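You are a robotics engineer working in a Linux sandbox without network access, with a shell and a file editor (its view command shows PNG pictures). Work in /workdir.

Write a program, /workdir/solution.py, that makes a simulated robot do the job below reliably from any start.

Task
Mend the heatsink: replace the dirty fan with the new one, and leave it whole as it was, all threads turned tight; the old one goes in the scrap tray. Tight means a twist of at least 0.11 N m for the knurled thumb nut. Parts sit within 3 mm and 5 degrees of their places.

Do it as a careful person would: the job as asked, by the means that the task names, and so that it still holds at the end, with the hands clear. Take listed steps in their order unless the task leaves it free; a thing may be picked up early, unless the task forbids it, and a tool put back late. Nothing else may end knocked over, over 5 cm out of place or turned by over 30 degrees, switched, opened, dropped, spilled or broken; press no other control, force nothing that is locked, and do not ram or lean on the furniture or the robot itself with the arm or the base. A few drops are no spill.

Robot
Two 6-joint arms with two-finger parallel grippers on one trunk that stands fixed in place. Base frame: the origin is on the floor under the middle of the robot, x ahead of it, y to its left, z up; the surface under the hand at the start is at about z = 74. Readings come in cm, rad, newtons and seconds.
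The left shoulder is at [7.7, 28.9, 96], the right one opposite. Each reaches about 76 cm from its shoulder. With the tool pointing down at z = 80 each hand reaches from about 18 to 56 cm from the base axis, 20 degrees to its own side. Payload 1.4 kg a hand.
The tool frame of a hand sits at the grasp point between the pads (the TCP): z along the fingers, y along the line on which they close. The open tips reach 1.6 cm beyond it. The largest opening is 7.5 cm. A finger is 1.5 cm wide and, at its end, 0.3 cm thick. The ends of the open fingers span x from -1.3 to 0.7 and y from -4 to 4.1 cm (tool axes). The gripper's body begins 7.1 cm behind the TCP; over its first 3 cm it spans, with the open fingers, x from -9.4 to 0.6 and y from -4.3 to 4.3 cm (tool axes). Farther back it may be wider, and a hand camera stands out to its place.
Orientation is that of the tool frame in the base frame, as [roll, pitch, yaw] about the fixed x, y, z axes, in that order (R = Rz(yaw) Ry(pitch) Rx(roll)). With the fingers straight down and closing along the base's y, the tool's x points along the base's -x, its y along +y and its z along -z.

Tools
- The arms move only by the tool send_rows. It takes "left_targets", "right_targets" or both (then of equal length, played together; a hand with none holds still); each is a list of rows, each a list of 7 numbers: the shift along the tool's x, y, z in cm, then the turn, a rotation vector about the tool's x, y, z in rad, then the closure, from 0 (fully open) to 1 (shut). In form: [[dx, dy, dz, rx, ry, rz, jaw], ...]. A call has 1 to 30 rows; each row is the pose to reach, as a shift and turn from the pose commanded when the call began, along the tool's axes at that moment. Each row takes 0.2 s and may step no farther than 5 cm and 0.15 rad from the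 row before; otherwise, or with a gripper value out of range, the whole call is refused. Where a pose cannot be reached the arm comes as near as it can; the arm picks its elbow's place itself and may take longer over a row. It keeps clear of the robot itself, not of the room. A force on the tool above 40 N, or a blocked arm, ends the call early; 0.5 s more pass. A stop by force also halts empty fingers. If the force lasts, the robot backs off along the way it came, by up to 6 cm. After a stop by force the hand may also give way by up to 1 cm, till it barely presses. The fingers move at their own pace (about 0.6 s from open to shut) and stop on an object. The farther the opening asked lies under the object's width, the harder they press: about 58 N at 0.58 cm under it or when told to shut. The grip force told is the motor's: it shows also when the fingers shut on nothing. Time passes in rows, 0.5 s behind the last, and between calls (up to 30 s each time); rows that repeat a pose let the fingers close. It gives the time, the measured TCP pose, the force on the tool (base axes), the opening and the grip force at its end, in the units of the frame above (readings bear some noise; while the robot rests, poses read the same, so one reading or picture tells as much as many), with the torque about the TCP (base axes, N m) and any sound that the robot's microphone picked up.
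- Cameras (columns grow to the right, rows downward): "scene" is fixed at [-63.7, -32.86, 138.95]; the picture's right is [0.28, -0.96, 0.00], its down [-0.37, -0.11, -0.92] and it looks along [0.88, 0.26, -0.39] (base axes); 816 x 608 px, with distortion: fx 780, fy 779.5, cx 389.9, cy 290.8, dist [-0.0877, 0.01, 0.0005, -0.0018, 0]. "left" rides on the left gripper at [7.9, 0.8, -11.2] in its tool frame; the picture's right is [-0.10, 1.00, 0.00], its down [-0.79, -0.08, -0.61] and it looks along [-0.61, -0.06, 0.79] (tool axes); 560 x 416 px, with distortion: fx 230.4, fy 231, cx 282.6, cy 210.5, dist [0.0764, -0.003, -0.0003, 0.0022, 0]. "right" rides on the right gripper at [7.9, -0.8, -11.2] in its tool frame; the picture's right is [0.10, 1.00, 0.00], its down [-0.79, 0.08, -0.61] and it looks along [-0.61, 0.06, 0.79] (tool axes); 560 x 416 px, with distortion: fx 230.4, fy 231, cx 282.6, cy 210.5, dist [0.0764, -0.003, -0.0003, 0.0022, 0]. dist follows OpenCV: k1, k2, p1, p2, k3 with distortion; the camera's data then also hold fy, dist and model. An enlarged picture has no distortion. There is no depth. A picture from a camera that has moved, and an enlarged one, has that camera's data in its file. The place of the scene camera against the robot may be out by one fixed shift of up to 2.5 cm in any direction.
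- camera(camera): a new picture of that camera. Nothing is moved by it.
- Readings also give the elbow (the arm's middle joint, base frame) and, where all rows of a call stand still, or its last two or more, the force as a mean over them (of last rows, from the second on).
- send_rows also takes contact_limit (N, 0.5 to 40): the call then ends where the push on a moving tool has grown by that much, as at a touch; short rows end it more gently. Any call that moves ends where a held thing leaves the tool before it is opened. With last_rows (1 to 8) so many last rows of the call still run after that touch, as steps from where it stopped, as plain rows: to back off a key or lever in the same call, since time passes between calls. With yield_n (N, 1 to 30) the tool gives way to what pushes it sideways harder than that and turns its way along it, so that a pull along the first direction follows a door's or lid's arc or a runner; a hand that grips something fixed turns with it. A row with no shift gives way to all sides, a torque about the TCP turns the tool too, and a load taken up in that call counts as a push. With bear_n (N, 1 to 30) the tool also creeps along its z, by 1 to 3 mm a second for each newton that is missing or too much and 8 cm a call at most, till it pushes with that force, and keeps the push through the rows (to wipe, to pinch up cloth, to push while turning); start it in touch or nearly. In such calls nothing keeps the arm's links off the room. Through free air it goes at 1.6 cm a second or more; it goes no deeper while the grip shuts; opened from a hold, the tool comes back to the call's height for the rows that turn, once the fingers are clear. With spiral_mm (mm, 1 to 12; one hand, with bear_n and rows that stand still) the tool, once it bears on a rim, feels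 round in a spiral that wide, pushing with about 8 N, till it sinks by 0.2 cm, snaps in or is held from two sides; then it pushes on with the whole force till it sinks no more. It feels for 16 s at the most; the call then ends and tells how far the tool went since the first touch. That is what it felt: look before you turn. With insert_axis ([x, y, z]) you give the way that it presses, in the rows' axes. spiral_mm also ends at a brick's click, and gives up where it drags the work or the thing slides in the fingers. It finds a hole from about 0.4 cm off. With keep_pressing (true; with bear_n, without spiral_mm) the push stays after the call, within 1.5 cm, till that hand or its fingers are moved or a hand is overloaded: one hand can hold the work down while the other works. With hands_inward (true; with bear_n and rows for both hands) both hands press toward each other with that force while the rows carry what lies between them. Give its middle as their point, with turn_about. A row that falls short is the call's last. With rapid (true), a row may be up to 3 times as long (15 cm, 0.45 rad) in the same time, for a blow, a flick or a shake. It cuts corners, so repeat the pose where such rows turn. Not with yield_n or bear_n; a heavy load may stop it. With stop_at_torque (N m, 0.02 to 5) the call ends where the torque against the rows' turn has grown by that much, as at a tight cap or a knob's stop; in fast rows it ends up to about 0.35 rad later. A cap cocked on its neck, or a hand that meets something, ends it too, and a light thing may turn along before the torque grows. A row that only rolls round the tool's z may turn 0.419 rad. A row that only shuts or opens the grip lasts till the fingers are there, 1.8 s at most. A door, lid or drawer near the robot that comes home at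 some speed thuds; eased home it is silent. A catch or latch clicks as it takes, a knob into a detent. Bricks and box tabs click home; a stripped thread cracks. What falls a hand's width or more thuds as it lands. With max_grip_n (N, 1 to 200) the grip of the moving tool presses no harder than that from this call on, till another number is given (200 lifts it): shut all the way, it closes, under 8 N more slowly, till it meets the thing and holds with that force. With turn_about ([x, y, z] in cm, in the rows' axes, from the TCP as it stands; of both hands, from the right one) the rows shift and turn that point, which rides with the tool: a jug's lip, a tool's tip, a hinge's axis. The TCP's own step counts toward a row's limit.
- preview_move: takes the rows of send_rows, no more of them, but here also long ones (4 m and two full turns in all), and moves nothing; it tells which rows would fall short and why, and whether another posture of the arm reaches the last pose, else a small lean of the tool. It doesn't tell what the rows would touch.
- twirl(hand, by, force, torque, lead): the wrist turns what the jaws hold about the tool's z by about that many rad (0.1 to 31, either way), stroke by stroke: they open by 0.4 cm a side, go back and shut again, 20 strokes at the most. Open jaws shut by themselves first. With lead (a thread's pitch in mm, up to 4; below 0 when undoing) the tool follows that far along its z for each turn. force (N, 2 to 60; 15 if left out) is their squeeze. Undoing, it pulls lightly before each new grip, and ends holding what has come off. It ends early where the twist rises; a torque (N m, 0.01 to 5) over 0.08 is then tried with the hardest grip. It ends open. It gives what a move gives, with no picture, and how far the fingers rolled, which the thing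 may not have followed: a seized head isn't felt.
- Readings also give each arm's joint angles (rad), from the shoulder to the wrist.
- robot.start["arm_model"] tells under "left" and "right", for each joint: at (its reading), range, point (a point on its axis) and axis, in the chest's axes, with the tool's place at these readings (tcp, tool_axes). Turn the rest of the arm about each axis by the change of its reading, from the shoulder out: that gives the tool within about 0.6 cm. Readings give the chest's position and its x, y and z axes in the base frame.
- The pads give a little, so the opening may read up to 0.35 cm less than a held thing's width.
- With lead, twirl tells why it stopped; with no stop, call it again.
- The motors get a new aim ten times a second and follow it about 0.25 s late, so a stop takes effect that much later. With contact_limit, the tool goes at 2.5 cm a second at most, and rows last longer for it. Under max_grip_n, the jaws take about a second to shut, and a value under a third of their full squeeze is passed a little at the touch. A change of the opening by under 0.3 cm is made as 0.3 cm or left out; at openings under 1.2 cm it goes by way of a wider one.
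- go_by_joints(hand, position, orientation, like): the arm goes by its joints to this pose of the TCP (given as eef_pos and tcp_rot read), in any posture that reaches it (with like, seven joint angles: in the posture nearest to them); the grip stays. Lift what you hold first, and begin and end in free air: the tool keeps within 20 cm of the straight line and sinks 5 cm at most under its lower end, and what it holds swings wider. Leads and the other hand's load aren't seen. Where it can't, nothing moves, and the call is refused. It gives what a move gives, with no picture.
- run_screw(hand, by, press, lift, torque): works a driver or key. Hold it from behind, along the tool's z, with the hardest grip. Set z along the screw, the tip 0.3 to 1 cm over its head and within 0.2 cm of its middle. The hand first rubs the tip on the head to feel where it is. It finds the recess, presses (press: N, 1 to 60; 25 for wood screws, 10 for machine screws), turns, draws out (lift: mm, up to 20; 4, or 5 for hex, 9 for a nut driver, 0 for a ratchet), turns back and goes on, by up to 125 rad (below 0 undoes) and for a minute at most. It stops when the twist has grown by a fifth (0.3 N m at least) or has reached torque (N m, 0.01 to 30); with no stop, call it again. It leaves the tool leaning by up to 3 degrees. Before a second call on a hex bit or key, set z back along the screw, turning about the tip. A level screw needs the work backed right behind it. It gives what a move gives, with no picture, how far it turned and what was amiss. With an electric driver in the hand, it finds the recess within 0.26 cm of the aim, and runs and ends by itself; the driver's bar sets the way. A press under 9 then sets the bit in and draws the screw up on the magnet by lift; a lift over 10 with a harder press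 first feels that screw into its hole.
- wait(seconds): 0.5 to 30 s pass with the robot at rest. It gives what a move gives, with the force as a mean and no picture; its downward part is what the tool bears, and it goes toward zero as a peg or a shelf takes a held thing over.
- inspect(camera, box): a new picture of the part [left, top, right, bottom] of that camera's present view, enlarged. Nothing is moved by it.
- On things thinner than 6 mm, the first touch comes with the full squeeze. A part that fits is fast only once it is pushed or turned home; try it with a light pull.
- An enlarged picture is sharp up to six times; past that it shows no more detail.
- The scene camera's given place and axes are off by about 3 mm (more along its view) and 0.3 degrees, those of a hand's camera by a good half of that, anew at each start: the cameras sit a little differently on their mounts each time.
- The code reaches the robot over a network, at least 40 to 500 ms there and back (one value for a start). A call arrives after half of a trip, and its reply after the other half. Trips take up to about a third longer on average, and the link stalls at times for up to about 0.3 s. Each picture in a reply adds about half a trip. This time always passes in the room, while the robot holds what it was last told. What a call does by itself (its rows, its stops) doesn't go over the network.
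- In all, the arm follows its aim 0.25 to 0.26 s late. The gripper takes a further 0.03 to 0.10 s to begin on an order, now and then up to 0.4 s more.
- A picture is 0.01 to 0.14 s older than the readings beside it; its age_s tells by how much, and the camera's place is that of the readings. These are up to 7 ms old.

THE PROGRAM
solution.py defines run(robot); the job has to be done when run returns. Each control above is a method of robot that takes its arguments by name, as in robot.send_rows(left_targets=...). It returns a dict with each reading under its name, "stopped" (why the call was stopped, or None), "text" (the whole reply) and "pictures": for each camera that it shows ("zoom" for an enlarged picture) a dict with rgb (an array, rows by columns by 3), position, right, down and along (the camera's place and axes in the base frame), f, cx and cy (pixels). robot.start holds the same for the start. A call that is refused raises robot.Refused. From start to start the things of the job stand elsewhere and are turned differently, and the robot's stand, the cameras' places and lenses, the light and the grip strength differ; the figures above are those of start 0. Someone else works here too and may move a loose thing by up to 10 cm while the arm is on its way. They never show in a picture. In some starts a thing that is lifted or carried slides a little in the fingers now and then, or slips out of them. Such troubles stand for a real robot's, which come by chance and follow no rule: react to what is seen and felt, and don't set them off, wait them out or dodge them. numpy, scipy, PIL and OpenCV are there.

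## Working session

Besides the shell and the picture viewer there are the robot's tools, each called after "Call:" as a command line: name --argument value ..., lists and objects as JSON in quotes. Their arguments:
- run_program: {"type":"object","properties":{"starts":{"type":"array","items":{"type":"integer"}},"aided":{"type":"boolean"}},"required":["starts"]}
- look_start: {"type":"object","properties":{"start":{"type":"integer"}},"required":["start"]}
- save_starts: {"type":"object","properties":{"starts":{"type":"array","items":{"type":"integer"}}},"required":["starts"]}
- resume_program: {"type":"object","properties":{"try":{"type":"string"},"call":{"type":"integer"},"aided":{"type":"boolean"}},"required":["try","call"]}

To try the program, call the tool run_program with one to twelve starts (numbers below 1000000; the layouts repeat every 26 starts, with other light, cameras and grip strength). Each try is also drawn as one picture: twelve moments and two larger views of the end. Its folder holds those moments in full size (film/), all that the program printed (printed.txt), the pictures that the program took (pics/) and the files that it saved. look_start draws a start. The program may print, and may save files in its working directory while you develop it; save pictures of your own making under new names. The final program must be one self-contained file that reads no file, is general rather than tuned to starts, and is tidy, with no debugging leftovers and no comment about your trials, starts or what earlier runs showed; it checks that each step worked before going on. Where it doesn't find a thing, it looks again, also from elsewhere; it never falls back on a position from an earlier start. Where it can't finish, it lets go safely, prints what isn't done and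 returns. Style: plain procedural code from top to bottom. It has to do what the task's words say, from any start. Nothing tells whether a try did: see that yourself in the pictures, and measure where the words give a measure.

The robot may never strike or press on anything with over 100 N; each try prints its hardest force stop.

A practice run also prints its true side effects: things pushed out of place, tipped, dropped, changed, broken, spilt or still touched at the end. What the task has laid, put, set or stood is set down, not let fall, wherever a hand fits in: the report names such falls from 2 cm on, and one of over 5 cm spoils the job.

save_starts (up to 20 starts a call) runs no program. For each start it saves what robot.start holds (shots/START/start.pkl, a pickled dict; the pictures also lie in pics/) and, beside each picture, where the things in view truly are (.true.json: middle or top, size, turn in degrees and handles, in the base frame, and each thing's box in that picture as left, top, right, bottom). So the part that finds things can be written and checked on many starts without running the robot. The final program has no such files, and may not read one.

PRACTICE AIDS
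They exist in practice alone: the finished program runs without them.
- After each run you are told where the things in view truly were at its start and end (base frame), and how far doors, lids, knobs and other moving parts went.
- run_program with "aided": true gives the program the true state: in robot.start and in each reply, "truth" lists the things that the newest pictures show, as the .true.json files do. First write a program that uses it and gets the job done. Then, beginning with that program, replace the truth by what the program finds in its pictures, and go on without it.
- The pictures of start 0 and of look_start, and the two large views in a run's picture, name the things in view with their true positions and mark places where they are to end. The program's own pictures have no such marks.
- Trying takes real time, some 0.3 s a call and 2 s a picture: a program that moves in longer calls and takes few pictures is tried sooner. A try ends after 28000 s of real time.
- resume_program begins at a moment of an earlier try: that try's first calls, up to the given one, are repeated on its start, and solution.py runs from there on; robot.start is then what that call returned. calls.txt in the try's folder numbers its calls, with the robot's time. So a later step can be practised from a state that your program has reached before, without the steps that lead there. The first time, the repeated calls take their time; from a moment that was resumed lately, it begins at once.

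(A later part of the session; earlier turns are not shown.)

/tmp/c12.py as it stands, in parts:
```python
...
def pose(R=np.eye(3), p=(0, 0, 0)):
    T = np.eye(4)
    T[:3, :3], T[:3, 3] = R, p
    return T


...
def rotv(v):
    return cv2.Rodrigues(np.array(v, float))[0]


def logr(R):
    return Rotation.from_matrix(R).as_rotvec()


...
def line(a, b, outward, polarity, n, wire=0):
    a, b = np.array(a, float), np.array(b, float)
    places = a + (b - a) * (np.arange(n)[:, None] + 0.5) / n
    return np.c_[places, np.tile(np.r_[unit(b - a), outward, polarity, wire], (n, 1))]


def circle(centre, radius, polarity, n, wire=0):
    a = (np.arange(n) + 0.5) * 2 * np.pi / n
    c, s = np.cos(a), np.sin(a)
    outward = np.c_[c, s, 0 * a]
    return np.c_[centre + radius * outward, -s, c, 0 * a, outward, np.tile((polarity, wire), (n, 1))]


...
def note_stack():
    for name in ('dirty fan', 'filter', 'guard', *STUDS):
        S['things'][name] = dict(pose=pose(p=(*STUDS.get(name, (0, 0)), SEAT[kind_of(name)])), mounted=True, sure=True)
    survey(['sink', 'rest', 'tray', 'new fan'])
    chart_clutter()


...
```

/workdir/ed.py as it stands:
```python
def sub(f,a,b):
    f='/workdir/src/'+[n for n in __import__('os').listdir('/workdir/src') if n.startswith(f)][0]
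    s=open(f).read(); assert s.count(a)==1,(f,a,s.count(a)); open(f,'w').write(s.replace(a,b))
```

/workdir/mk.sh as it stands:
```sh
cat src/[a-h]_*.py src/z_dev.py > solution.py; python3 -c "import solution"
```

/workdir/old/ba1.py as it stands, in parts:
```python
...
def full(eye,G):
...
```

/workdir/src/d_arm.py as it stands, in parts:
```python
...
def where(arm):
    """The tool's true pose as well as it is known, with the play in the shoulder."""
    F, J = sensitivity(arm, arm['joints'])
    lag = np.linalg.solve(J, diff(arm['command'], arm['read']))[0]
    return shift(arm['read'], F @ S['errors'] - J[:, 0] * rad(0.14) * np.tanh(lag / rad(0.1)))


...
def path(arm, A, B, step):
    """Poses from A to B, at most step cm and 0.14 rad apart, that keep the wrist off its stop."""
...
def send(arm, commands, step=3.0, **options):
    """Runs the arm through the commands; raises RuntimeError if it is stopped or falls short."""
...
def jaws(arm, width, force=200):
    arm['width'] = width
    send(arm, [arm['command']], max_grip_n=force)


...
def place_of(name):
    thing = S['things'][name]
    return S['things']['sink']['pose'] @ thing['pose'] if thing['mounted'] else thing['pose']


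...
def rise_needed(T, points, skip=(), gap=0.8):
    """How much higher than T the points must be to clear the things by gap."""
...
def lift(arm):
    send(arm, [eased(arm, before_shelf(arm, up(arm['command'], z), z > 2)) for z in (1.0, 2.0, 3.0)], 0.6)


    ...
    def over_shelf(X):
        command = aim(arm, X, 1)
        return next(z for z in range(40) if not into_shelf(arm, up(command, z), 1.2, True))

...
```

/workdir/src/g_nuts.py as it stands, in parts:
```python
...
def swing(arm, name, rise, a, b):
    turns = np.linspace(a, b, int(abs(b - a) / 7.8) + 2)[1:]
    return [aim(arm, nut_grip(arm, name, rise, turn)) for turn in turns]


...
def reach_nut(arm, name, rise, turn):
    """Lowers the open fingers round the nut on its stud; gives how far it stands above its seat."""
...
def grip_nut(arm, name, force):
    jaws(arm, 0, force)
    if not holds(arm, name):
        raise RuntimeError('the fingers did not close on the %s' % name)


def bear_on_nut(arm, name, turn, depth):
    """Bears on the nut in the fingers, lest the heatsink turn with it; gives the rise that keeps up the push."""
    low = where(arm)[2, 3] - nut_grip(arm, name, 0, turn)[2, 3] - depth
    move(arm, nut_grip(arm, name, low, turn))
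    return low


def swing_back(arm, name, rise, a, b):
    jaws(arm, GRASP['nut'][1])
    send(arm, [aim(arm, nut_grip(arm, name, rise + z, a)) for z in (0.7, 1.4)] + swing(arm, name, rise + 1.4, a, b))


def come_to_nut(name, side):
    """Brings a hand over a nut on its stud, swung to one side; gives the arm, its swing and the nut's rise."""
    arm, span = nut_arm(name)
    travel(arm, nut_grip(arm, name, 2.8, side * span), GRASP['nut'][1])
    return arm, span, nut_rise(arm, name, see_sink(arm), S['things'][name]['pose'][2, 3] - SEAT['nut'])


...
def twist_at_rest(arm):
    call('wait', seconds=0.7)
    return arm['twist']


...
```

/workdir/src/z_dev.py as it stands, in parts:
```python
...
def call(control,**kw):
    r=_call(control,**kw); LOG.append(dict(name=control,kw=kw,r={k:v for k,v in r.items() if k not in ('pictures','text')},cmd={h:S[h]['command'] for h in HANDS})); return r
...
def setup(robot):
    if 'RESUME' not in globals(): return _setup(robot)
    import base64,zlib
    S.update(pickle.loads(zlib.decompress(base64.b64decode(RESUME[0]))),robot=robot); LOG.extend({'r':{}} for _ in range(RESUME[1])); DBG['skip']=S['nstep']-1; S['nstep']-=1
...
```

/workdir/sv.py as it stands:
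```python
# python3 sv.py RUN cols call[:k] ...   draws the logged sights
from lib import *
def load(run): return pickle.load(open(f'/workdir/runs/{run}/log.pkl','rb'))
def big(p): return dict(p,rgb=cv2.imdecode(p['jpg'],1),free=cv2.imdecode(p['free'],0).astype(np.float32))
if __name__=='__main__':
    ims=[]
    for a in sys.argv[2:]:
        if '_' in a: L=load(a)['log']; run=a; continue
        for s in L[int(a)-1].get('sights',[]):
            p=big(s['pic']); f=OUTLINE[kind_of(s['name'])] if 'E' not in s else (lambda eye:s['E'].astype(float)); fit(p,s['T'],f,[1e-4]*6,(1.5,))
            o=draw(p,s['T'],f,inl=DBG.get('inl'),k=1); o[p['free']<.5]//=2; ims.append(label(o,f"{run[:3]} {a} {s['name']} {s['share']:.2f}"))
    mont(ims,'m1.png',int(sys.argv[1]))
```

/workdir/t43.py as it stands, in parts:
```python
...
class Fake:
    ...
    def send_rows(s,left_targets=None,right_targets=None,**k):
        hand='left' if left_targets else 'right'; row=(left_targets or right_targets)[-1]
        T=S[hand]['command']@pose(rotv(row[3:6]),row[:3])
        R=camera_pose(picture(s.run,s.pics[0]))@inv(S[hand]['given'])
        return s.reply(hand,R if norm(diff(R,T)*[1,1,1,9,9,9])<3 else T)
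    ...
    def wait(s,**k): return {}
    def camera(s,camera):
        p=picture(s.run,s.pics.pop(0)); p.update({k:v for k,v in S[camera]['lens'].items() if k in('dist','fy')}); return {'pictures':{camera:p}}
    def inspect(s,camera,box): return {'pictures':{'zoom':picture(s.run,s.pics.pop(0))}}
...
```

Call:
resume_program --try "072_start375" --call 340

```text
start 375: the program ran to its end; ended at 698 s after 1 calls; force stops 0; side effects: none; picture: runs/073_start375/film.png
truly, at the start (base frame, cm): new fan middle [33.5, -15.9, 75.2], turned 44.0 degrees; dust filter middle [48.8, -12.0, 82.6], turned -135.0 degrees; wire guard middle [48.8, -12.0, 83.4], turned -135.0 degrees; knurled thumb nut middle [48.8, -8.5, 84.1], turned -135.0 degrees; knurled thumb nut middle [48.8, -15.5, 84.1], turned -135.0 degrees; dirty fan middle [48.8, -12.0, 81.0], turned -135.0 degrees; cool scrap top [60.5, 2.5, 74.4], turned -135.0 degrees; brown parts box lid flap middle [31.1, -34.6, 74.1], turned to 0.0 degrees (shut 90.0, open 0.0); ribbed parts rest middle [44.2, -30.0, 74.6], turned -135.0 degrees; copper heatsink middle [48.8, -12.0, 78.9], turned -135.0 degrees; brown parts box left lid wing middle [17.3, -33.4, 74.1], turned to 0.0 degrees (shut 90.0, open 0.0); brown parts box lid middle [24.6, -41.2, 74.1], turned to 0.0 degrees (shut 90.0, open 0.0); brown parts box right lid wing middle [32.3, -48.5, 74.1], turned to 0.0 degrees (shut 90.0, open 0.0); brown parts box back wall middle [17.7, -48.0, 74.1], turned to -0.0 degrees (shut 90.0, open 0.0); scrap tray middle [60.5, 2.5, 75.7], turned -135.0 degrees; brown parts box right back ear middle [26.0, -56.3, 74.1], turned to 0.0 degrees (shut 90.0, open 0.0)
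truly, at the end (base frame, cm): new fan middle [33.5, -15.9, 75.2], turned 44.0 degrees; dust filter middle [47.2, -32.8, 75.5], turned 135.0 degrees; wire guard middle [41.5, -27.2, 75.4], turned -135.0 degrees; knurled thumb nut middle [40.7, -4.8, 75.0], turned -172.0 degrees; knurled thumb nut middle [36.5, -7.7, 75.0], turned -161.0 degrees; dirty fan middle [58.9, 4.7, 75.6], turned -128.0 degrees; cool scrap top [58.4, 5.0, 74.4], turned -128.0 degrees; scrap tray middle [58.4, 5.0, 75.7], turned -128.0 degrees; copper heatsink middle [48.8, -12.0, 78.9], turned -135.0 degrees; brown parts box lid flap middle [31.1, -34.6, 74.1], turned to 0.0 degrees (shut 90.0, open 0.0); brown parts box lid middle [24.6, -41.2, 74.1], turned to 0.0 degrees (shut 90.0, open 0.0); brown parts box left lid wing middle [17.3, -33.4, 74.1], turned to 0.0 degrees (shut 90.0, open 0.0); brown parts box right lid wing middle [32.3, -48.5, 74.1], turned to 0.0 degrees (shut 90.0, open 0.0); brown parts box back wall middle [17.7, -48.0, 74.1], turned to -0.0 degrees (shut 90.0, open 0.0); ribbed parts rest middle [44.2, -30.0, 74.6], turned -135.0 degrees; brown parts box right back ear middle [26.0, -56.3, 74.1], turned to 0.0 degrees (shut 90.0, open 0.0)
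truly, parts that move: brown parts box lid flap turns from 90 (shut) to 0 (open) degrees: 0 at the start, 0 to 0 on the way, 0 at the end; brown parts box left lid wing turns from 90 (shut) to 0 (open) degrees: 0 at the start, 0 to 0 on the way, 0 at the end; brown parts box lid turns from 90 (shut) to 0 (open) degrees: 0 at the start, 0 to 0 on the way, 0 at the end; brown parts box right lid wing turns from 90 (shut) to 0 (open) degrees: 0 at the start, 0 to 0 on the way, 0 at the end; brown parts box back wall turns from 90 (shut) to 0 (open) degrees: -0 at the start, -0 to -0 on the way, -0 at the end; brown parts box right back ear turns from 90 (shut) to 0 (open) degrees: 0 at the start, 0 to 0 on the way, 0 at the end; door turns from 0 (shut) to 100 (open) degrees: 0 at the start, 0 to 0 on the way, 0 at the end; door lever turns from 0 (shut) to 40 (open) degrees: -0 at the start, -0 to -0 on the way, -0 at the end
clock: 697.9
left_eef_pos: [52.3, 10.5, 82.82]
left_tcp_rot: [-3.096, 0.421, 2.535]
left_wrist_force: [1.1, 0.1, -1.1]
left_torque: [-0.01, -0.02, -0.06]
left_opening: 7.45
left_finger_force: 0.1
left_joint angles: [0.372, 0.796, 0.0, 1.333, 0.613, 1.431, -0.218]
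left_elbow: [25.41, 22.38, 114.5]
right_eef_pos: [27.29, -37.06, 101.42]
right_tcp_rot: [-3.14, -0.01, 3.135]
right_wrist_force: [1.4, -0.4, 0.2]
right_torque: [-0.01, 0.0, -0.04]
right_opening: 7.49
right_finger_force: 0.2
right_joint angles: [-0.267, -0.007, 0.0, 1.7, 1.457, 1.574, -0.26]
right_elbow: [7.7, -30.5, 122.4]
left joints allow a turn about the tool's z of: [1.745, -2.269]
chest position: [0.0, -0.0, 96.0]
chest axes: [[1.0, 0.0, 0.0], [0.0, 1.0, 0.0], [0.0, 0.0, 1.0]]
```

```bash
cd /workdir; cat > solution.py <<'EOF'
def run(robot):
    r=robot.inspect(camera='left', box=[100,0,460,300])
    r=robot.camera(camera='scene')
EOF
```

```text
(no output)
```

Call:
resume_program --try "072_start375" --call 340

```text
start 375: the program ran to its end; ended at 696 s after 2 calls; force stops 0; side effects: none; picture: runs/074_start375/film.png
truly, at the start (base frame, cm): new fan middle [33.5, -15.9, 75.2], turned 44.0 degrees; dust filter middle [48.8, -12.0, 82.6], turned -135.0 degrees; wire guard middle [48.8, -12.0, 83.4], turned -135.0 degrees; knurled thumb nut middle [48.8, -8.5, 84.1], turned -135.0 degrees; knurled thumb nut middle [48.8, -15.5, 84.1], turned -135.0 degrees; dirty fan middle [48.8, -12.0, 81.0], turned -135.0 degrees; cool scrap top [60.5, 2.5, 74.4], turned -135.0 degrees; brown parts box lid flap middle [31.1, -34.6, 74.1], turned to 0.0 degrees (shut 90.0, open 0.0); ribbed parts rest middle [44.2, -30.0, 74.6], turned -135.0 degrees; copper heatsink middle [48.8, -12.0, 78.9], turned -135.0 degrees; brown parts box left lid wing middle [17.3, -33.4, 74.1], turned to 0.0 degrees (shut 90.0, open 0.0); brown parts box lid middle [24.6, -41.2, 74.1], turned to 0.0 degrees (shut 90.0, open 0.0); brown parts box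 right lid wing middle [32.3, -48.5, 74.1], turned to 0.0 degrees (shut 90.0, open 0.0); brown parts box back wall middle [17.7, -48.0, 74.1], turned to -0.0 degrees (shut 90.0, open 0.0); scrap tray middle [60.5, 2.5, 75.7], turned -135.0 degrees; brown parts box right back ear middle [26.0, -56.3, 74.1], turned to 0.0 degrees (shut 90.0, open 0.0)
truly, at the end (base frame, cm): new fan middle [33.5, -15.9, 75.2], turned 44.0 degrees; dust filter middle [47.2, -32.8, 75.5], turned 135.0 degrees; wire guard middle [41.5, -27.2, 75.4], turned -135.0 degrees; knurled thumb nut middle [40.7, -4.8, 75.0], turned -172.0 degrees; knurled thumb nut middle [36.5, -7.7, 75.0], turned -161.0 degrees; dirty fan middle [60.8, 2.3, 75.6], turned -135.0 degrees; cool scrap top [60.5, 2.5, 74.4], turned -135.0 degrees; scrap tray middle [60.5, 2.5, 75.7], turned -135.0 degrees; copper heatsink middle [48.8, -12.0, 78.9], turned -135.0 degrees; brown parts box lid flap middle [31.1, -34.6, 74.1], turned to 0.0 degrees (shut 90.0, open 0.0); brown parts box lid middle [24.6, -41.2, 74.1], turned to 0.0 degrees (shut 90.0, open 0.0); brown parts box left lid wing middle [17.3, -33.4, 74.1], turned to 0.0 degrees (shut 90.0, open 0.0); brown parts box right lid wing middle [32.3, -48.5, 74.1], turned to 0.0 degrees (shut 90.0, open 0.0); brown parts box back wall middle [17.7, -48.0, 74.1], turned to -0.0 degrees (shut 90.0, open 0.0); ribbed parts rest middle [44.2, -30.0, 74.6], turned -135.0 degrees; brown parts box right back ear middle [26.0, -56.3, 74.1], turned to 0.0 degrees (shut 90.0, open 0.0)
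truly, parts that move: brown parts box lid flap turns from 90 (shut) to 0 (open) degrees: 0 at the start, 0 to 0 on the way, 0 at the end; brown parts box left lid wing turns from 90 (shut) to 0 (open) degrees: 0 at the start, 0 to 0 on the way, 0 at the end; brown parts box lid turns from 90 (shut) to 0 (open) degrees: 0 at the start, 0 to 0 on the way, 0 at the end; brown parts box right lid wing turns from 90 (shut) to 0 (open) degrees: 0 at the start, 0 to 0 on the way, 0 at the end; brown parts box back wall turns from 90 (shut) to 0 (open) degrees: -0 at the start, -0 to -0 on the way, -0 at the end; brown parts box right back ear turns from 90 (shut) to 0 (open) degrees: 0 at the start, 0 to 0 on the way, 0 at the end
```

```bash
cd /workdir && cat > t49.py <<'EOF'
from sv import *
L=load('072_start375')['log']
rows=np.array(L[340]['kw']['left_targets'][:8]); C=L[340]['cmd']['left']
upv=C[:3,:3].T@[0,0,1.5]
rows[:,:3]+=upv
rows=[[*upv,0,0,0,0]]*2+rows.tolist()
open('solution.py','w').write('''
def run(robot):
    rows=%r
    r=robot.send_rows(left_targets=rows)
    print(r['left_eef_pos'])
''' % np.array(rows).tolist())
EOF
sh mk.sh; python3 t49.py
```

```text
(no output)
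```

Call:
resume_program --try "072_start375" --call 340

```text
start 375: the program ran to its end; ended at 698 s after 1 calls; force stops 0; side effects: none; picture: runs/075_start375/film.png
truly, at the start (base frame, cm): new fan middle [33.5, -15.9, 75.2], turned 44.0 degrees; dust filter middle [48.8, -12.0, 82.6], turned -135.0 degrees; wire guard middle [48.8, -12.0, 83.4], turned -135.0 degrees; knurled thumb nut middle [48.8, -8.5, 84.1], turned -135.0 degrees; knurled thumb nut middle [48.8, -15.5, 84.1], turned -135.0 degrees; dirty fan middle [48.8, -12.0, 81.0], turned -135.0 degrees; cool scrap top [60.5, 2.5, 74.4], turned -135.0 degrees; brown parts box lid flap middle [31.1, -34.6, 74.1], turned to 0.0 degrees (shut 90.0, open 0.0); ribbed parts rest middle [44.2, -30.0, 74.6], turned -135.0 degrees; copper heatsink middle [48.8, -12.0, 78.9], turned -135.0 degrees; brown parts box left lid wing middle [17.3, -33.4, 74.1], turned to 0.0 degrees (shut 90.0, open 0.0); brown parts box lid middle [24.6, -41.2, 74.1], turned to 0.0 degrees (shut 90.0, open 0.0); brown parts box right lid wing middle [32.3, -48.5, 74.1], turned to 0.0 degrees (shut 90.0, open 0.0); brown parts box back wall middle [17.7, -48.0, 74.1], turned to -0.0 degrees (shut 90.0, open 0.0); scrap tray middle [60.5, 2.5, 75.7], turned -135.0 degrees; brown parts box right back ear middle [26.0, -56.3, 74.1], turned to 0.0 degrees (shut 90.0, open 0.0)
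truly, at the end (base frame, cm): new fan middle [33.5, -15.9, 75.2], turned 44.0 degrees; dust filter middle [47.2, -32.8, 75.5], turned 135.0 degrees; wire guard middle [41.5, -27.2, 75.4], turned -135.0 degrees; knurled thumb nut middle [40.7, -4.8, 75.0], turned -172.0 degrees; knurled thumb nut middle [36.5, -7.7, 75.0], turned -161.0 degrees; dirty fan middle [60.8, 2.3, 75.6], turned -135.0 degrees; cool scrap top [60.5, 2.5, 74.4], turned -135.0 degrees; scrap tray middle [60.5, 2.5, 75.7], turned -135.0 degrees; copper heatsink middle [48.8, -12.0, 78.9], turned -135.0 degrees; brown parts box lid flap middle [31.1, -34.6, 74.1], turned to 0.0 degrees (shut 90.0, open 0.0); brown parts box lid middle [24.6, -41.2, 74.1], turned to 0.0 degrees (shut 90.0, open 0.0); brown parts box left lid wing middle [17.3, -33.4, 74.1], turned to 0.0 degrees (shut 90.0, open 0.0); brown parts box right lid wing middle [32.3, -48.5, 74.1], turned to 0.0 degrees (shut 90.0, open 0.0); brown parts box back wall middle [17.7, -48.0, 74.1], turned to -0.0 degrees (shut 90.0, open 0.0); ribbed parts rest middle [44.2, -30.0, 74.6], turned -135.0 degrees; brown parts box right back ear middle [26.0, -56.3, 74.1], turned to 0.0 degrees (shut 90.0, open 0.0)
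truly, parts that move: brown parts box lid flap turns from 90 (shut) to 0 (open) degrees: 0 at the start, 0 to 0 on the way, 0 at the end; brown parts box left lid wing turns from 90 (shut) to 0 (open) degrees: 0 at the start, 0 to 0 on the way, 0 at the end; brown parts box lid turns from 90 (shut) to 0 (open) degrees: 0 at the start, 0 to 0 on the way, 0 at the end; brown parts box right lid wing turns from 90 (shut) to 0 (open) degrees: 0 at the start, 0 to 0 on the way, 0 at the end; brown parts box back wall turns from 90 (shut) to 0 (open) degrees: -0 at the start, -0 to -0 on the way, -0 at the end; brown parts box right back ear turns from 90 (shut) to 0 (open) degrees: 0 at the start, 0 to 0 on the way, 0 at the end
[52.44, 10.43, 84.47]
```

```bash
cd /workdir && cat > /tmp/e2.py <<'EOF'
import sys; sys.path.insert(0,'/workdir')
from ed import sub
sub('d','''    """Goes up, over whatever is in the way, and down to T."""''','''    """Goes up, over whatever is in the way, and down to T. A stretched arm dips as it sets off."""''')
sub('d',"""    z = np.array([X[2, 3] + max(rise_needed(X, points, gap=1.5), over_shelf(X)) for X in way])
""","""    gaps = 1.5 + np.linspace(np.clip(4 * (1.1 - arm['joints'][2]), 0, 2), 0, len(way))
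    z = np.array([X[2, 3] + max(rise_needed(X, points, gap=gap), over_shelf(X)) for X, gap in zip(way, gaps)])
""")
EOF
python3 /tmp/e2.py; sh mk.sh; cat > t50.py <<'EOF'
from sv import *
import solution as s
run,a,b,h=sys.argv[1],int(sys.argv[2]),int(sys.argv[3]),sys.argv[4]
L=load(run)['log']
steps=[l['kw'][h+'_targets'] for l in L[a:b] if l['name']=='send_rows']
back=[]
for rows in steps[:0:-1]:
    r=rows[-1]; T=s.inv(s.pose(s.rotv(r[3:6]),r[:3])); back.append([np.r_[T[:3,3],s.logr(T[:3,:3]),1].tolist()])
print(L[a]['r'][h+'_eef_pos'])
open('solution.py','w').write('''
def run(robot):
    h=%r
    for rows in %r:
        r0=robot.send_rows(**{h+'_targets':rows})
        r=robot.wait(seconds=0.7)
        t=robot.inspect(camera=h,box=[200,100,360,260])['truth']
        if rows is None: print(t)
        t=t if isinstance(t,list) else list(t.values())
        print(round(r[h+'_joint angles'][6]*57.3),r0[h+'_torque'][2],r[h+'_torque'],r[h+'_opening'],[str(list(x.values())[1:4])[:70] for x in t if 'nut' in str(x)[:60]],[v for k,v in r0.items() if 'sound' in k])
''' % (h,steps+back))
EOF
python3 t50.py 072_start377 713 756 right; python3 -c "
import json,glob
print(json.load(open(sorted(glob.glob('shots/1/pics/*scene*.true.json'))[0])))" | cut -c1-900
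```

```text
[44.89, -12.02, 85.56]
{'time_s': 0.0, 'things': [{'name': 'new fan', 'centre': [29.9, 1.9, 75.2], 'size': [6.0, 6.0, 2.5], 'yaw': 8.0, 'tilt': 0, 'foot_top_z': [74.0, 76.5], 'box': [477, 260, 528, 303]}, {'name': 'dust filter', 'centre': [48.8, 9.2, 82.6], 'size': [6.0, 6.0, 0.7], 'yaw': -135.0, 'tilt': 0, 'foot_top_z': [82.3, 83.0], 'box': [341, 266, 403, 317]}, {'name': 'wire guard', 'centre': [48.8, 9.2, 83.4], 'size': [5.9, 5.9, 0.8], 'yaw': -135.0, 'tilt': 0, 'foot_top_z': [83.0, 83.8], 'box': [342, 267, 402, 312]}, {'name': 'knurled thumb nut', 'centre': [48.8, 12.7, 84.1], 'size': [1.8, 1.8, 2.0], 'yaw': -135.0, 'tilt': 0, 'foot_top_z': [83.1, 85.1], 'box': [364, 294, 379, 311]}, {'name': 'knurled thumb nut', 'centre': [48.8, 5.7, 84.1], 'size': [1.8, 1.8, 2.0], 'yaw': -135.0, 'tilt': 0, 'foot_top_z': [83.1, 85.1], 'box': [365, 252, 379, 268]}, {'name': 'dirty fan', 'centre': [48.8, 9.2, 81.0], 'size':
```

```bash
cd /workdir && python3 - <<'EOF'
s=open('t50.py').read()
s=s.replace("""        if rows is None: print(t)
        t=t if isinstance(t,list) else list(t.values())
""","""        t=t if isinstance(t,list) else t.get('things') or list(t.values())[0]
        t=t if isinstance(t,list) else t['things']
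""").replace("""[str(list(x.values())[1:4])[:70] for x in t if 'nut' in str(x)[:60]]""","""[(x['name'][:6],x.get('centre'),x.get('yaw')) for x in t if 'nut' in x['name'] and abs(x['centre'][1]-r[h+'_eef_pos'][1])<2 or 'guard' in x['name']]""")
open('t50.py','w').write(s)
EOF
sh mk.sh; python3 t50.py 072_start377 713 756 right; cut -c1-200 solution.py
```

```text
[44.89, -12.02, 85.56]

def run(robot):
    h='right'
    for rows in [[[0.0631939363118601, 0.0013329383934674865, 0.28376889272645656, -2.028601755679825e-05, 8.052553818256442e-05, 5.2728146906200055e-05, 1.0], [0.1263878726237202, 0.00266587678691365
        r0=robot.send_rows(**{h+'_targets':rows})
        r=robot.wait(seconds=0.7)
        t=robot.inspect(camera=h,box=[200,100,360,260])['truth']
        t=t if isinstance(t,list) else t.get('things') or list(t.values())[0]
        t=t if isinstance(t,list) else t['things']
        print(round(r[h+'_joint angles'][6]*57.3),r0[h+'_torque'][2],r[h+'_torque'],r[h+'_opening'],[(x['name'][:6],x.get('centre'),x.get('yaw')) for x in t if 'nut' in x['name'] and abs(x['centre'][1
```

Call:
resume_program --try "072_start377" --call 713 --aided true

```text
start 377: the program ran to its end; ended at 1688 s after 129 calls; force stops 0; side effects: cool nut is still touched; picture: runs/076_start377/film.png
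truly, at the start (base frame, cm): new fan middle [30.8, -13.4, 75.2], turned -34.0 degrees; dust filter middle [45.3, -8.5, 82.6], turned -135.0 degrees; wire guard middle [45.3, -8.5, 83.4], turned -135.0 degrees; knurled thumb nut middle [45.3, -4.9, 84.1], turned -135.0 degrees; knurled thumb nut middle [45.3, -12.0, 84.1], turned -135.0 degrees; dirty fan middle [45.3, -8.5, 81.0], turned -135.0 degrees; cool scrap top [56.9, 6.0, 74.4], turned -135.0 degrees; brown parts box lid flap middle [27.6, -31.1, 74.1], turned to 0.0 degrees (shut 90.0, open 0.0); ribbed parts rest middle [40.7, -26.5, 74.6], turned -135.0 degrees; brown parts box lid middle [21.0, -37.6, 74.1], turned to 0.0 degrees (shut 90.0, open 0.0); brown parts box left lid wing middle [13.7, -29.9, 74.1], turned to 0.0 degrees (shut 90.0, open 0.0); copper heatsink middle [45.3, -8.5, 78.9], turned -135.0 degrees; brown parts box right lid wing middle [28.8, -44.9, 74.1], turned to 0.0 degrees (shut 90.0, open 0.0); leaflet middle [65.7, -37.3, 87.3], turned -143.0 degrees; scrap tray middle [56.9, 6.0, 75.7], turned -135.0 degrees
truly, at the end (base frame, cm): new fan middle [45.2, -8.5, 81.0], turned -135.0 degrees; dust filter middle [45.2, -8.5, 82.6], turned -135.0 degrees; wire guard middle [45.2, -8.5, 83.4], turned -135.0 degrees; knurled thumb nut middle [45.2, -4.9, 84.1], turned -140.0 degrees; knurled thumb nut middle [45.2, -12.0, 84.1], turned -101.0 degrees; dirty fan middle [57.0, 6.0, 75.6], turned -135.0 degrees; cool scrap top [56.9, 6.0, 74.4], turned -135.0 degrees; copper heatsink middle [45.2, -8.5, 78.9], turned -135.0 degrees; ribbed parts rest middle [40.7, -26.5, 74.6], turned -135.0 degrees; scrap tray middle [56.9, 6.0, 75.7], turned -135.0 degrees; brown parts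 box lid flap middle [27.6, -31.1, 74.1], turned to 0.0 degrees (shut 90.0, open 0.0); leaflet middle [65.7, -37.3, 87.3], turned -143.0 degrees; brown parts box lid middle [21.0, -37.6, 74.1], turned to 0.0 degrees (shut 90.0, open 0.0); brown parts box left lid wing middle [13.7, -29.9, 74.1], turned to 0.0 degrees (shut 90.0, open 0.0); brown parts box right lid wing middle [28.8, -44.9, 74.1], turned to 0.0 degrees (shut 90.0, open 0.0); door middle [44.0, 72.3, 99.9], turned to 0.0 degrees (shut 0.0, open 100.0)
truly, parts that move: brown parts box lid flap turns from 90 (shut) to 0 (open) degrees: 0 at the start, 0 to 0 on the way, 0 at the end; brown parts box lid turns from 90 (shut) to 0 (open) degrees: 0 at the start, 0 to 0 on the way, 0 at the end; brown parts box left lid wing turns from 90 (shut) to 0 (open) degrees: 0 at the start, 0 to 0 on the way, 0 at the end; brown parts box right lid wing turns from 90 (shut) to 0 (open) degrees: 0 at the start, 0 to 0 on the way, 0 at the end; door turns from 0 (shut) to 100 (open) degrees: 0 at the start, 0 to 0 on the way, 0 at the end; door lever turns from 0 (shut) to 40 (open) degrees: -0 at the start, -0 to -0 on the way, -0 at the end
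0.07 [-0.07, 0.02, -0.04] 1.66 [('wire g', [45.2, -8.5, 83.4], -135.0), ('knurle', [45.2, -12.0, 84.1], 107.0)] []
71 -0.11 [-0.14, 0.25, -0.03] 1.66 [('wire g', [45.2, -8.5, 83.4], -135.0), ('knurle', [45.2, -12.0, 84.1], 114.0)] []
63 -0.16 [-0.16, 0.27, -0.08] 1.66 [('wire g', [45.2, -8.5, 83.4], -135.0), ('knurle', [45.2, -12.0, 84.1], 122.0)] []
55 -0.11 [-0.08, 0.1, -0.08] 1.66 [('wire g', [45.2, -8.5, 83.4], -135.0), ('knurle', [45.2, -12.0, 84.1], 129.0)] []
47 -0.17 [0.07, -0.15, -0.08] 1.66 [('wire g', [45.2, -8.5, 83.4], -135.0), ('knurle', [45.2, -12.0, 84.1], 137.0)] []
39 -0.1 [-0.17, 0.23, -0.04] 1.66 [('wire g', [45.2, -8.5, 83.4], -135.0), ('knurle', [45.2, -12.0, 84.1], 145.0)] []
31 -0.13 [0.06, -0.11, -0.03] 1.66 [('wire g', [45.2, -8.5, 83.4], -135.0), ('knurle', [45.2, -12.0, 84.1], 153.0)] []
24 -0.12 [0.13, -0.08, -0.1] 1.66 [('wire g', [45.2, -8.5, 83.4], -135.0), ('knurle', [45.2, -12.0, 84.1], 161.0)] []
16 -0.09 [0.07, -0.03, -0.08] 1.66 [('wire g', [45.2, -8.5, 83.4], -135.0), ('knurle', [45.2, -12.0, 84.1], 168.0)] []
8 -0.14 [-0.13, 0.1, -0.08] 1.66 [('wire g', [45.2, -8.5, 83.4], -135.0), ('knurle', [45.2, -12.0, 84.1], 177.0)] []
0 -0.12 [0.03, -0.04, -0.01] 1.66 [('wire g', [45.2, -8.5, 83.4], -135.0), ('knurle', [45.2, -12.0, 84.1], -175.0)] []
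-7 -0.12 [0.03, 0.07, -0.04] 1.66 [('wire g', [45.2, -8.5, 83.4], -135.0), ('knurle', [45.2, -12.0, 84.1], -167.0)] []
-14 -0.25 [0.12, 0.02, -0.12] 1.63 [('wire g', [45.2, -8.5, 83.4], -135.0), ('knurle', [45.2, -12.0, 84.1], -164.0)] []
-21 -0.23 [0.15, 0.12, -0.2] 1.63 [('wire g', [45.2, -8.5, 83.4], -135.0), ('knurle', [45.2, -12.0, 84.1], -158.0)] []
-30 -0.32 [0.11, 0.09, -0.15] 1.64 [('wire g', [45.2, -8.5, 83.4], -135.0), ('knurle', [45.2, -12.0, 84.1], -150.0)] []
-38 -0.24 [0.15, 0.11, -0.15] 1.64 [('wire g', [45.2, -8.5, 83.4], -135.0), ('knurle', [45.2, -12.0, 84.1], -142.0)] []
-46 -0.2 [0.07, 0.09, -0.13] 1.64 [('wire g', [45.2, -8.5, 83.4], -135.0), ('knurle', [45.2, -12.0, 84.1], -134.0)] []
-54 -0.2 [0.14, -0.12, -0.12] 1.64 [('wire g', [45.2, -8.5, 83.4], -135.0), ('knurle', [45.2, -12.0, 84.1], -126.0)] []
-62 -0.23 [-0.03, 0.31, -0.08] 1.64 [('wire g', [45.2, -8.5, 83.4], -135.0), ('knurle', [45.2, -12.0, 84.1], -118.0)] []
-70 -0.13 [-0.07, 0.25, -0.05] 1.64 [('wire g', [45.2, -8.5, 83.4], -135.0), ('knurle', [45.2, -12.0, 84.1], -110.0)] []
-79 -0.09 [-0.14, 0.32, -0.08] 1.64 [('wire g', [45.2, -8.5, 83.4], -135.0), ('knurle', [45.2, -12.0, 84.1], -101.0)] []
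```

```bash
cd /workdir; cat runs/076_start377/printed.txt | sed "s/('wire g', \[45.2, -8.5, 83.4\], //" | cut -c1-130 | head -24
```

```text
-80 0.05 [-0.06, 0.14, 0.02] 1.66 [-135.0), ('knurle', [45.2, -12.0, 84.1], -110.0)] []
-73 0.19 [-0.01, 0.21, 0.1] 1.66 [-135.0), ('knurle', [45.2, -12.0, 84.1], -116.0)] []
-65 0.28 [-0.05, 0.24, 0.12] 1.66 [-135.0), ('knurle', [45.2, -12.0, 84.1], -123.0)] []
-57 0.22 [-0.05, 0.2, 0.16] 1.66 [-135.0), ('knurle', [45.2, -12.0, 84.1], -129.0)] []
-48 0.15 [-0.06, 0.38, 0.07] 1.63 [-135.0), ('knurle', [45.2, -12.0, 84.1], -129.0)] []
-41 0.21 [0.0, 0.16, 0.22] 1.63 [-135.0), ('knurle', [45.2, -12.0, 84.1], -133.0)] []
-33 0.32 [0.03, 0.2, 0.21] 1.63 [-135.0), ('knurle', [45.2, -12.0, 84.1], -140.0)] []
-26 0.29 [0.01, 0.21, 0.24] 1.63 [-135.0), ('knurle', [45.2, -12.0, 84.1], -146.0)] []
-17 0.08 [-0.02, 0.23, 0.08] 1.66 [-135.0), ('knurle', [45.2, -12.0, 84.1], -155.0)] []
-9 0.18 [0.36, 0.16, 0.15] 1.66 [-135.0), ('knurle', [45.2, -12.0, 84.1], -162.0)] []
-2 0.31 [0.31, 0.26, 0.24] 1.66 [-135.0), ('knurle', [45.2, -12.0, 84.1], -170.0)] []
6 0.26 [0.29, 0.09, 0.19] 1.66 [-135.0), ('knurle', [45.2, -12.0, 84.1], -179.0)] []
14 0.18 [0.19, 0.15, 0.16] 1.66 [-135.0), ('knurle', [45.2, -12.0, 84.1], 173.0)] []
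21 0.18 [0.23, -0.04, 0.15] 1.66 [-135.0), ('knurle', [45.2, -12.0, 84.1], 165.0)] []
30 0.21 [0.08, 0.09, 0.13] 1.66 [-135.0), ('knurle', [45.2, -12.0, 84.1], 157.0)] []
37 0.15 [-0.08, 0.07, 0.11] 1.66 [-135.0), ('knurle', [45.2, -12.0, 84.1], 149.0)] []
45 0.17 [-0.04, 0.0, 0.11] 1.66 [-135.0), ('knurle', [45.2, -12.0, 84.1], 140.0)] []
54 0.2 [-0.05, 0.09, 0.1] 1.66 [-135.0), ('knurle', [45.2, -12.0, 84.1], 132.0)] []
61 0.09 [0.0, -0.07, 0.12] 1.66 [-135.0), ('knurle', [45.2, -12.0, 84.1], 124.0)] []
69 0.1 [-0.07, 0.19, 0.09] 1.66 [-135.0), ('knurle', [45.2, -12.0, 84.1], 116.0)] []
77 0.11 [-0.15, 0.29, 0.11] 1.66 [-135.0), ('knurle', [45.2, -12.0, 84.1], 108.0)] []
85 0.42 [-0.09, 0.12, 0.29] 1.64 [-135.0), ('knurle', [45.2, -12.0, 84.1], 105.0)] []
79 -0.07 [-0.07, 0.02, -0.04] 1.66 [-135.0), ('knurle', [45.2, -12.0, 84.1], 107.0)] []
71 -0.11 [-0.14, 0.25, -0.03] 1.66 [-135.0), ('knurle', [45.2, -12.0, 84.1], 114.0)] []
```

```bash
cd /workdir && cat > probe.py <<'EOF'


PROBE=[]
def truth_nut(arm,name):
    t=S['robot'].inspect(camera=arm['name'],box=[200,100,360,260])['truth']
    t=t if isinstance(t,list) else t.get('things') or list(t.values())[0]
    t=t if isinstance(t,list) else t['things']
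    p=place_of(name)[:3,3]
    n=[x for x in t if 'nut' in x['name'] and np.hypot(*(np.array(x['centre'][:2])-arm['read'][:2,3]))<3.2]
    g=[x for x in t if 'guard' in x['name']]
    return (n[0]['yaw'] if n else np.nan, n[0]['centre'][2] if n else np.nan, g[0]['yaw'] if g else np.nan)
def probe(name,senses,press=0.25,step=8):
    arm,span,rise=come_to_nut(name,senses[0])
    at=senses[0]*span
    for k,sense in enumerate(senses):
        if at!=sense*span: swing_back(arm,name,rise,at,sense*span)
        else: jaws(arm,3.6)
        rise=reach_nut(arm,name,rise,sense*span)
        send(arm,swing(arm,name,rise,sense*span,sense*(span-15)))
        idle=twist_at_rest(arm)
        grip_nut(arm,name,200)
        low=bear_on_nut(arm,name,sense*(span-15),press)
        for turn in range(span-15,step-1-span,-step):
            send(arm,swing(arm,name,low,sense*turn,sense*(turn-step))); moving=arm['twist']
            r=call('wait',seconds=0.7); h=arm['name']
            PROBE.append((k,sense,sense*(turn-step),*truth_nut(arm,name),idle,moving,*r[h+'_torque'],*r[h+'_wrist_force'],arm['opening'],r[h+'_finger_force'],rise))
            if any('sound' in key for key in r): print('SOUND',k,turn,[v for key,v in r.items() if 'sound' in key])
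            np.save('probe.npy',PROBE)
        at=sense*(turn-step)
    jaws(arm,3.6); lift(arm)
EOF
sh mk.sh; cat probe.py >> solution.py; cat >> solution.py <<'EOF'
def _run(robot):
    setup(robot); note_stack()
    probe('second nut',[-1,-1,-1,1,1,1,1,1,1])
EOF
```

```text
(no output)
```

Call:
run_program --starts '[377,380]' --aided true

```text
start 377: the program ran to its end; ended at 885 s after 738 calls; force stops 0; side effects: none; picture: runs/077_start377/film.png
truly, at the start (base frame, cm): new fan middle [30.8, -13.4, 75.2], turned -34.0 degrees; dust filter middle [45.3, -8.5, 82.6], turned -135.0 degrees; wire guard middle [45.3, -8.5, 83.4], turned -135.0 degrees; knurled thumb nut middle [45.3, -4.9, 84.1], turned -135.0 degrees; knurled thumb nut middle [45.3, -12.0, 84.1], turned -135.0 degrees; dirty fan middle [45.3, -8.5, 81.0], turned -135.0 degrees; cool scrap top [56.9, 6.0, 74.4], turned -135.0 degrees; brown parts box lid flap middle [27.6, -31.1, 74.1], turned to 0.0 degrees (shut 90.0, open 0.0); ribbed parts rest middle [40.7, -26.5, 74.6], turned -135.0 degrees; brown parts box lid middle [21.0, -37.6, 74.1], turned to 0.0 degrees (shut 90.0, open 0.0); brown parts box left lid wing middle [13.7, -29.9, 74.1], turned to 0.0 degrees (shut 90.0, open 0.0); copper heatsink middle [45.3, -8.5, 78.9], turned -135.0 degrees; brown parts box right lid wing middle [28.8, -44.9, 74.1], turned to 0.0 degrees (shut 90.0, open 0.0); leaflet middle [65.7, -37.3, 87.3], turned -143.0 degrees; scrap tray middle [56.9, 6.0, 75.7], turned -135.0 degrees
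truly, at the end (base frame, cm): new fan middle [30.8, -13.4, 75.2], turned -34.0 degrees; dust filter middle [45.3, -8.5, 82.6], turned -135.0 degrees; wire guard middle [45.3, -8.5, 83.4], turned -135.0 degrees; knurled thumb nut middle [45.3, -5.0, 84.1], turned -135.0 degrees; knurled thumb nut middle [45.2, -12.0, 84.1], turned -55.0 degrees; dirty fan middle [45.2, -8.5, 81.0], turned -135.0 degrees; cool scrap top [56.9, 6.0, 74.4], turned -135.0 degrees; copper heatsink middle [45.2, -8.5, 78.9], turned -136.0 degrees; ribbed parts rest middle [40.7, -26.5, 74.6], turned -135.0 degrees; scrap tray middle [56.9, 6.0, 75.7], turned -135.0 degrees; brown parts box lid flap middle [27.6, -31.1, 74.1], turned to 0.0 degrees (shut 90.0, open 0.0); leaflet middle [65.7, -37.3, 87.3], turned -143.0 degrees; brown parts box lid middle [21.0, -37.6, 74.1], turned to 0.0 degrees (shut 90.0, open 0.0); brown parts box left lid wing middle [13.7, -29.9, 74.1], turned to 0.0 degrees (shut 90.0, open 0.0); door middle [44.0, 72.3, 99.9], turned to 0.0 degrees (shut 0.0, open 100.0); brown parts box right lid wing middle [28.8, -44.9, 74.1], turned to 0.0 degrees (shut 90.0, open 0.0)
truly, parts that move: brown parts box lid flap turns from 90 (shut) to 0 (open) degrees: 0 at the start, 0 to 0 on the way, 0 at the end; brown parts box lid turns from 90 (shut) to 0 (open) degrees: 0 at the start, 0 to 0 on the way, 0 at the end; brown parts box left lid wing turns from 90 (shut) to 0 (open) degrees: 0 at the start, 0 to 0 on the way, 0 at the end; brown parts box right lid wing turns from 90 (shut) to 0 (open) degrees: 0 at the start, 0 to 0 on the way, 0 at the end; brown parts box back wall turns from 90 (shut) to 0 (open) degrees: -0 at the start, -0 to -0 on the way, -0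 at the end; brown parts box right back ear turns from 90 (shut) to 0 (open) degrees: 0 at the start, 0 to 0 on the way, 0 at the end; door turns from 0 (shut) to 100 (open) degrees: 0 at the start, 0 to 0 on the way, 0 at the end; door lever turns from 0 (shut) to 40 (open) degrees: -0 at the start, -0 to -0 on the way, -0 at the end

start 380: the program ran to its end; ended at 693 s after 739 calls; force stops 0; side effects: none; picture: runs/077_start380/film.png
truly, at the start (base frame, cm): new fan middle [20.7, -7.3, 75.2], turned -130.0 degrees; dust filter middle [38.2, -1.4, 82.6], turned -135.0 degrees; wire guard middle [38.2, -1.4, 83.4], turned -135.0 degrees; knurled thumb nut middle [38.2, 2.1, 84.1], turned -135.0 degrees; knurled thumb nut middle [38.2, -4.9, 84.1], turned -135.0 degrees; dirty fan middle [38.2, -1.4, 81.0], turned -135.0 degrees; cool scrap top [49.8, 13.1, 74.4], turned -135.0 degrees; copper heatsink middle [38.2, -1.4, 78.9], turned -135.0 degrees; ribbed parts rest middle [33.6, -19.4, 74.6], turned -135.0 degrees; brown parts box lid flap middle [20.5, -24.0, 74.1], turned to 0.0 degrees (shut 90.0, open 0.0); scrap tray middle [49.8, 13.1, 75.7], turned -135.0 degrees; brown parts box lid middle [14.0, -30.6, 74.1], turned to 0.0 degrees (shut 90.0, open 0.0); brown parts box right lid wing middle [21.7, -37.9, 74.1], turned to 0.0 degrees (shut 90.0, open 0.0); leaflet middle [69.8, -18.5, 87.3], turned -125.0 degrees
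truly, at the end (base frame, cm): new fan middle [20.7, -7.3, 75.2], turned -130.0 degrees; dust filter middle [38.2, -1.5, 82.6], turned -136.0 degrees; wire guard middle [38.2, -1.5, 83.4], turned -136.0 degrees; knurled thumb nut middle [38.2, 2.1, 84.1], turned -135.0 degrees; knurled thumb nut middle [38.2, -5.0, 84.1], turned 148.0 degrees; dirty fan middle [38.2, -1.5, 81.0], turned -136.0 degrees; cool scrap top [49.8, 13.1, 74.4], turned -135.0 degrees; copper heatsink middle [38.2, -1.5, 78.9], turned -136.0 degrees; ribbed parts rest middle [33.6, -19.4, 74.6], turned -135.0 degrees; scrap tray middle [49.8, 13.1, 75.7], turned -135.0 degrees; brown parts box lid flap middle [20.5, -24.0, 74.1], turned to 0.0 degrees (shut 90.0, open 0.0); leaflet middle [69.8, -18.5, 87.3], turned -125.0 degrees; door lever middle [57.3, 58.9, 102.1], turned to -0.0 degrees (shut 0.0, open 40.0); brown parts box lid middle [14.0, -30.6, 74.1], turned to 0.0 degrees (shut 90.0, open 0.0); brown parts box right lid wing middle [21.7, -37.9, 74.1], turned to 0.0 degrees (shut 90.0, open 0.0); door middle [36.9, 79.3, 99.9], turned to 0.0 degrees (shut 0.0, open 100.0)
truly, parts that move: brown parts box lid flap turns from 90 (shut) to 0 (open) degrees: 0 at the start, 0 to 0 on the way, 0 at the end; brown parts box lid turns from 90 (shut) to 0 (open) degrees: 0 at the start, 0 to 0 on the way, 0 at the end; brown parts box right lid wing turns from 90 (shut) to 0 (open) degrees: 0 at the start, 0 to 0 on the way, 0 at the end; brown parts box right back ear turns from 90 (shut) to 0 (open) degrees: 0 at the start, 0 to 0 on the way, 0 at the end; brown parts box right side turns from 90 (shut) to 0 (open) degrees: 0 at the start, 0 to 0 on the way, 0 at the end; door lever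 turns from 0 (shut) to 40 (open) degrees: -0 at the start, -0 to -0 on the way, -0 at the end; door turns from 0 (shut) to 100 (open) degrees: 0 at the start, 0 to 0 on the way, 0 at the end; brown parts box back wall turns from 90 (shut) to 0 (open) degrees: -0 at the start, -0 to -0 on the way, -0 at the end
```

```bash
cd /workdir; python3 -c "import matplotlib; print(matplotlib.__version__)"; cat > t51.py <<'EOF'
import numpy as np,sys,cv2
ims=[]
for run in sys.argv[1:]:
    P=np.load(f'runs/{run}/probe.npy'); yaw=P[:,3].copy()
    ok=~np.isnan(yaw); yaw=np.interp(np.arange(len(yaw)),np.where(ok)[0],np.degrees(np.unwrap(np.radians(yaw[ok]))))
    past=-135-yaw
    W,H=1300,420; im=np.full((H,W,3),255,np.uint8); lo,hi=past.min()-20,past.max()+20
    X=lambda a:int((a-lo)/(hi-lo)*W); Y=lambda t:int(H/2-t*450)
    for t in np.arange(-.4,.41,.1): cv2.line(im,(0,Y(t)),(W,Y(t)),(200,200,200)); cv2.putText(im,'%.1f'%t,(0,Y(t)),0,.4,(0,0,0))
    for a in range(-1440,1441,45):
        if lo<a<hi: cv2.line(im,(X(a),0),(X(a),H),(220,220,220)); cv2.putText(im,str(a),(X(a),H-4),0,.4,(0,0,0))
    cols=[(200,0,0),(0,140,0),(0,0,220),(160,0,160),(0,140,200),(120,120,0),(0,0,0),(255,100,100),(100,100,255)]
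    for k in np.unique(P[:,0]).astype(int):
        m=P[:,0]==k; pts=np.array([(X(a),Y(t)) for a,t in zip(past[m],P[m,10])])
        cv2.polylines(im,[pts],False,cols[k%9],1)
        for p in pts: cv2.circle(im,tuple(int(v) for v in p),2,cols[k%9],-1)
        print(run,k,'past %d..%d'%(past[m][0],past[m][-1]),'hand',P[m,2][0],P[m,2][-1],'idle',P[m,6][0],'rise %.2f'%P[m,-1][0],'grip',P[m,-2].mean().round(),'z',P[m,4][-1],'guard',P[m,5][-1],'median twist',np.median(P[m,10]),'moving',np.median(P[m,7]))
    cv2.putText(im,run,(60,20),0,.6,(0,0,0)); ims.append(im)
cv2.imwrite('m1.png',np.vstack(ims))
EOF
python3 t51.py 077_start377 077_start380
```

```text
077_start377 0 past -7..-181 hand -77.0 99.0 idle 0.01 rise -0.00 grip 51.0 z 84.2 guard -135.0 median twist -0.03 moving -0.07
077_start377 1 past -189..-363 hand -77.0 99.0 idle 0.01 rise 0.03 grip 51.0 z 84.2 guard -135.0 median twist -0.03 moving -0.06
077_start377 2 past -370..-542 hand -77.0 99.0 idle -0.01 rise 0.07 grip 51.0 z 84.3 guard -135.0 median twist -0.03 moving -0.03
077_start377 3 past -535..-360 hand 77.0 -99.0 idle 0.03 rise 0.09 grip 51.0 z 84.2 guard -135.0 median twist 0.02 moving 0.04
077_start377 4 past -352..-178 hand 77.0 -99.0 idle 0.01 rise 0.04 grip 51.0 z 84.2 guard -135.0 median twist 0.03 moving 0.06
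077_start377 5 past -169..6 hand 77.0 -99.0 idle -0.04 rise 0.01 grip 51.0 z 84.1 guard -135.0 median twist 0.04 moving 0.08
077_start377 6 past 13..134 hand 77.0 -99.0 idle -0.01 rise -0.02 grip 51.0 z 84.1 guard -135.0 median twist 0.08 moving 0.13
077_start377 7 past 134..225 hand 77.0 -99.0 idle 0.02 rise -0.02 grip 51.0 z 84.1 guard -135.0 median twist 0.12 moving 0.17
077_start377 8 past 225..281 hand 77.0 -99.0 idle -0.03 rise -0.02 grip 51.0 z 84.1 guard -135.0 median twist 0.26 moving 0.38
077_start380 0 past -7..-184 hand -77.0 99.0 idle -0.01 rise -0.01 grip 55.0 z 84.2 guard -135.0 median twist -0.03 moving -0.06
077_start380 1 past -192..-371 hand -77.0 99.0 idle -0.02 rise 0.03 grip 55.0 z 84.2 guard -135.0 median twist -0.04 moving -0.05
077_start380 2 past -379..-555 hand -77.0 99.0 idle -0.04 rise 0.07 grip 55.0 z 84.3 guard -135.0 median twist -0.04 moving -0.05
077_start380 3 past -547..-373 hand 77.0 -99.0 idle 0.02 rise 0.10 grip 55.0 z 84.2 guard -135.0 median twist 0.02 moving 0.05
077_start380 4 past -365..-189 hand 77.0 -99.0 idle 0.03 rise 0.06 grip 55.0 z 84.2 guard -135.0 median twist 0.05 moving 0.06
077_start380 5 past -180..-4 hand 77.0 -99.0 idle 0.02 rise 0.02 grip 55.0 z 84.1 guard -135.0 median twist 0.03 moving 0.07
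077_start380 6 past 3..56 hand 77.0 -99.0 idle 0.01 rise -0.00 grip 55.0 z 84.1 guard -135.0 median twist 0.2 moving 0.25
077_start380 7 past 56..68 hand 77.0 -99.0 idle -0.01 rise -0.00 grip 55.0 z 84.1 guard -135.0 median twist 0.22 moving 0.28
077_start380 8 past 68..78 hand 77.0 -99.0 idle 0.02 rise -0.00 grip 55.0 z 84.1 guard -136.0 median twist 0.23 moving 0.25Traceback (most recent call last):
  File "<string>", line 1, in <module>
    import matplotlib; print(matplotlib.__version__)
    ^^^^^^^^^^^^^^^^^
ModuleNotFoundError: No module named 'matplotlib'
```

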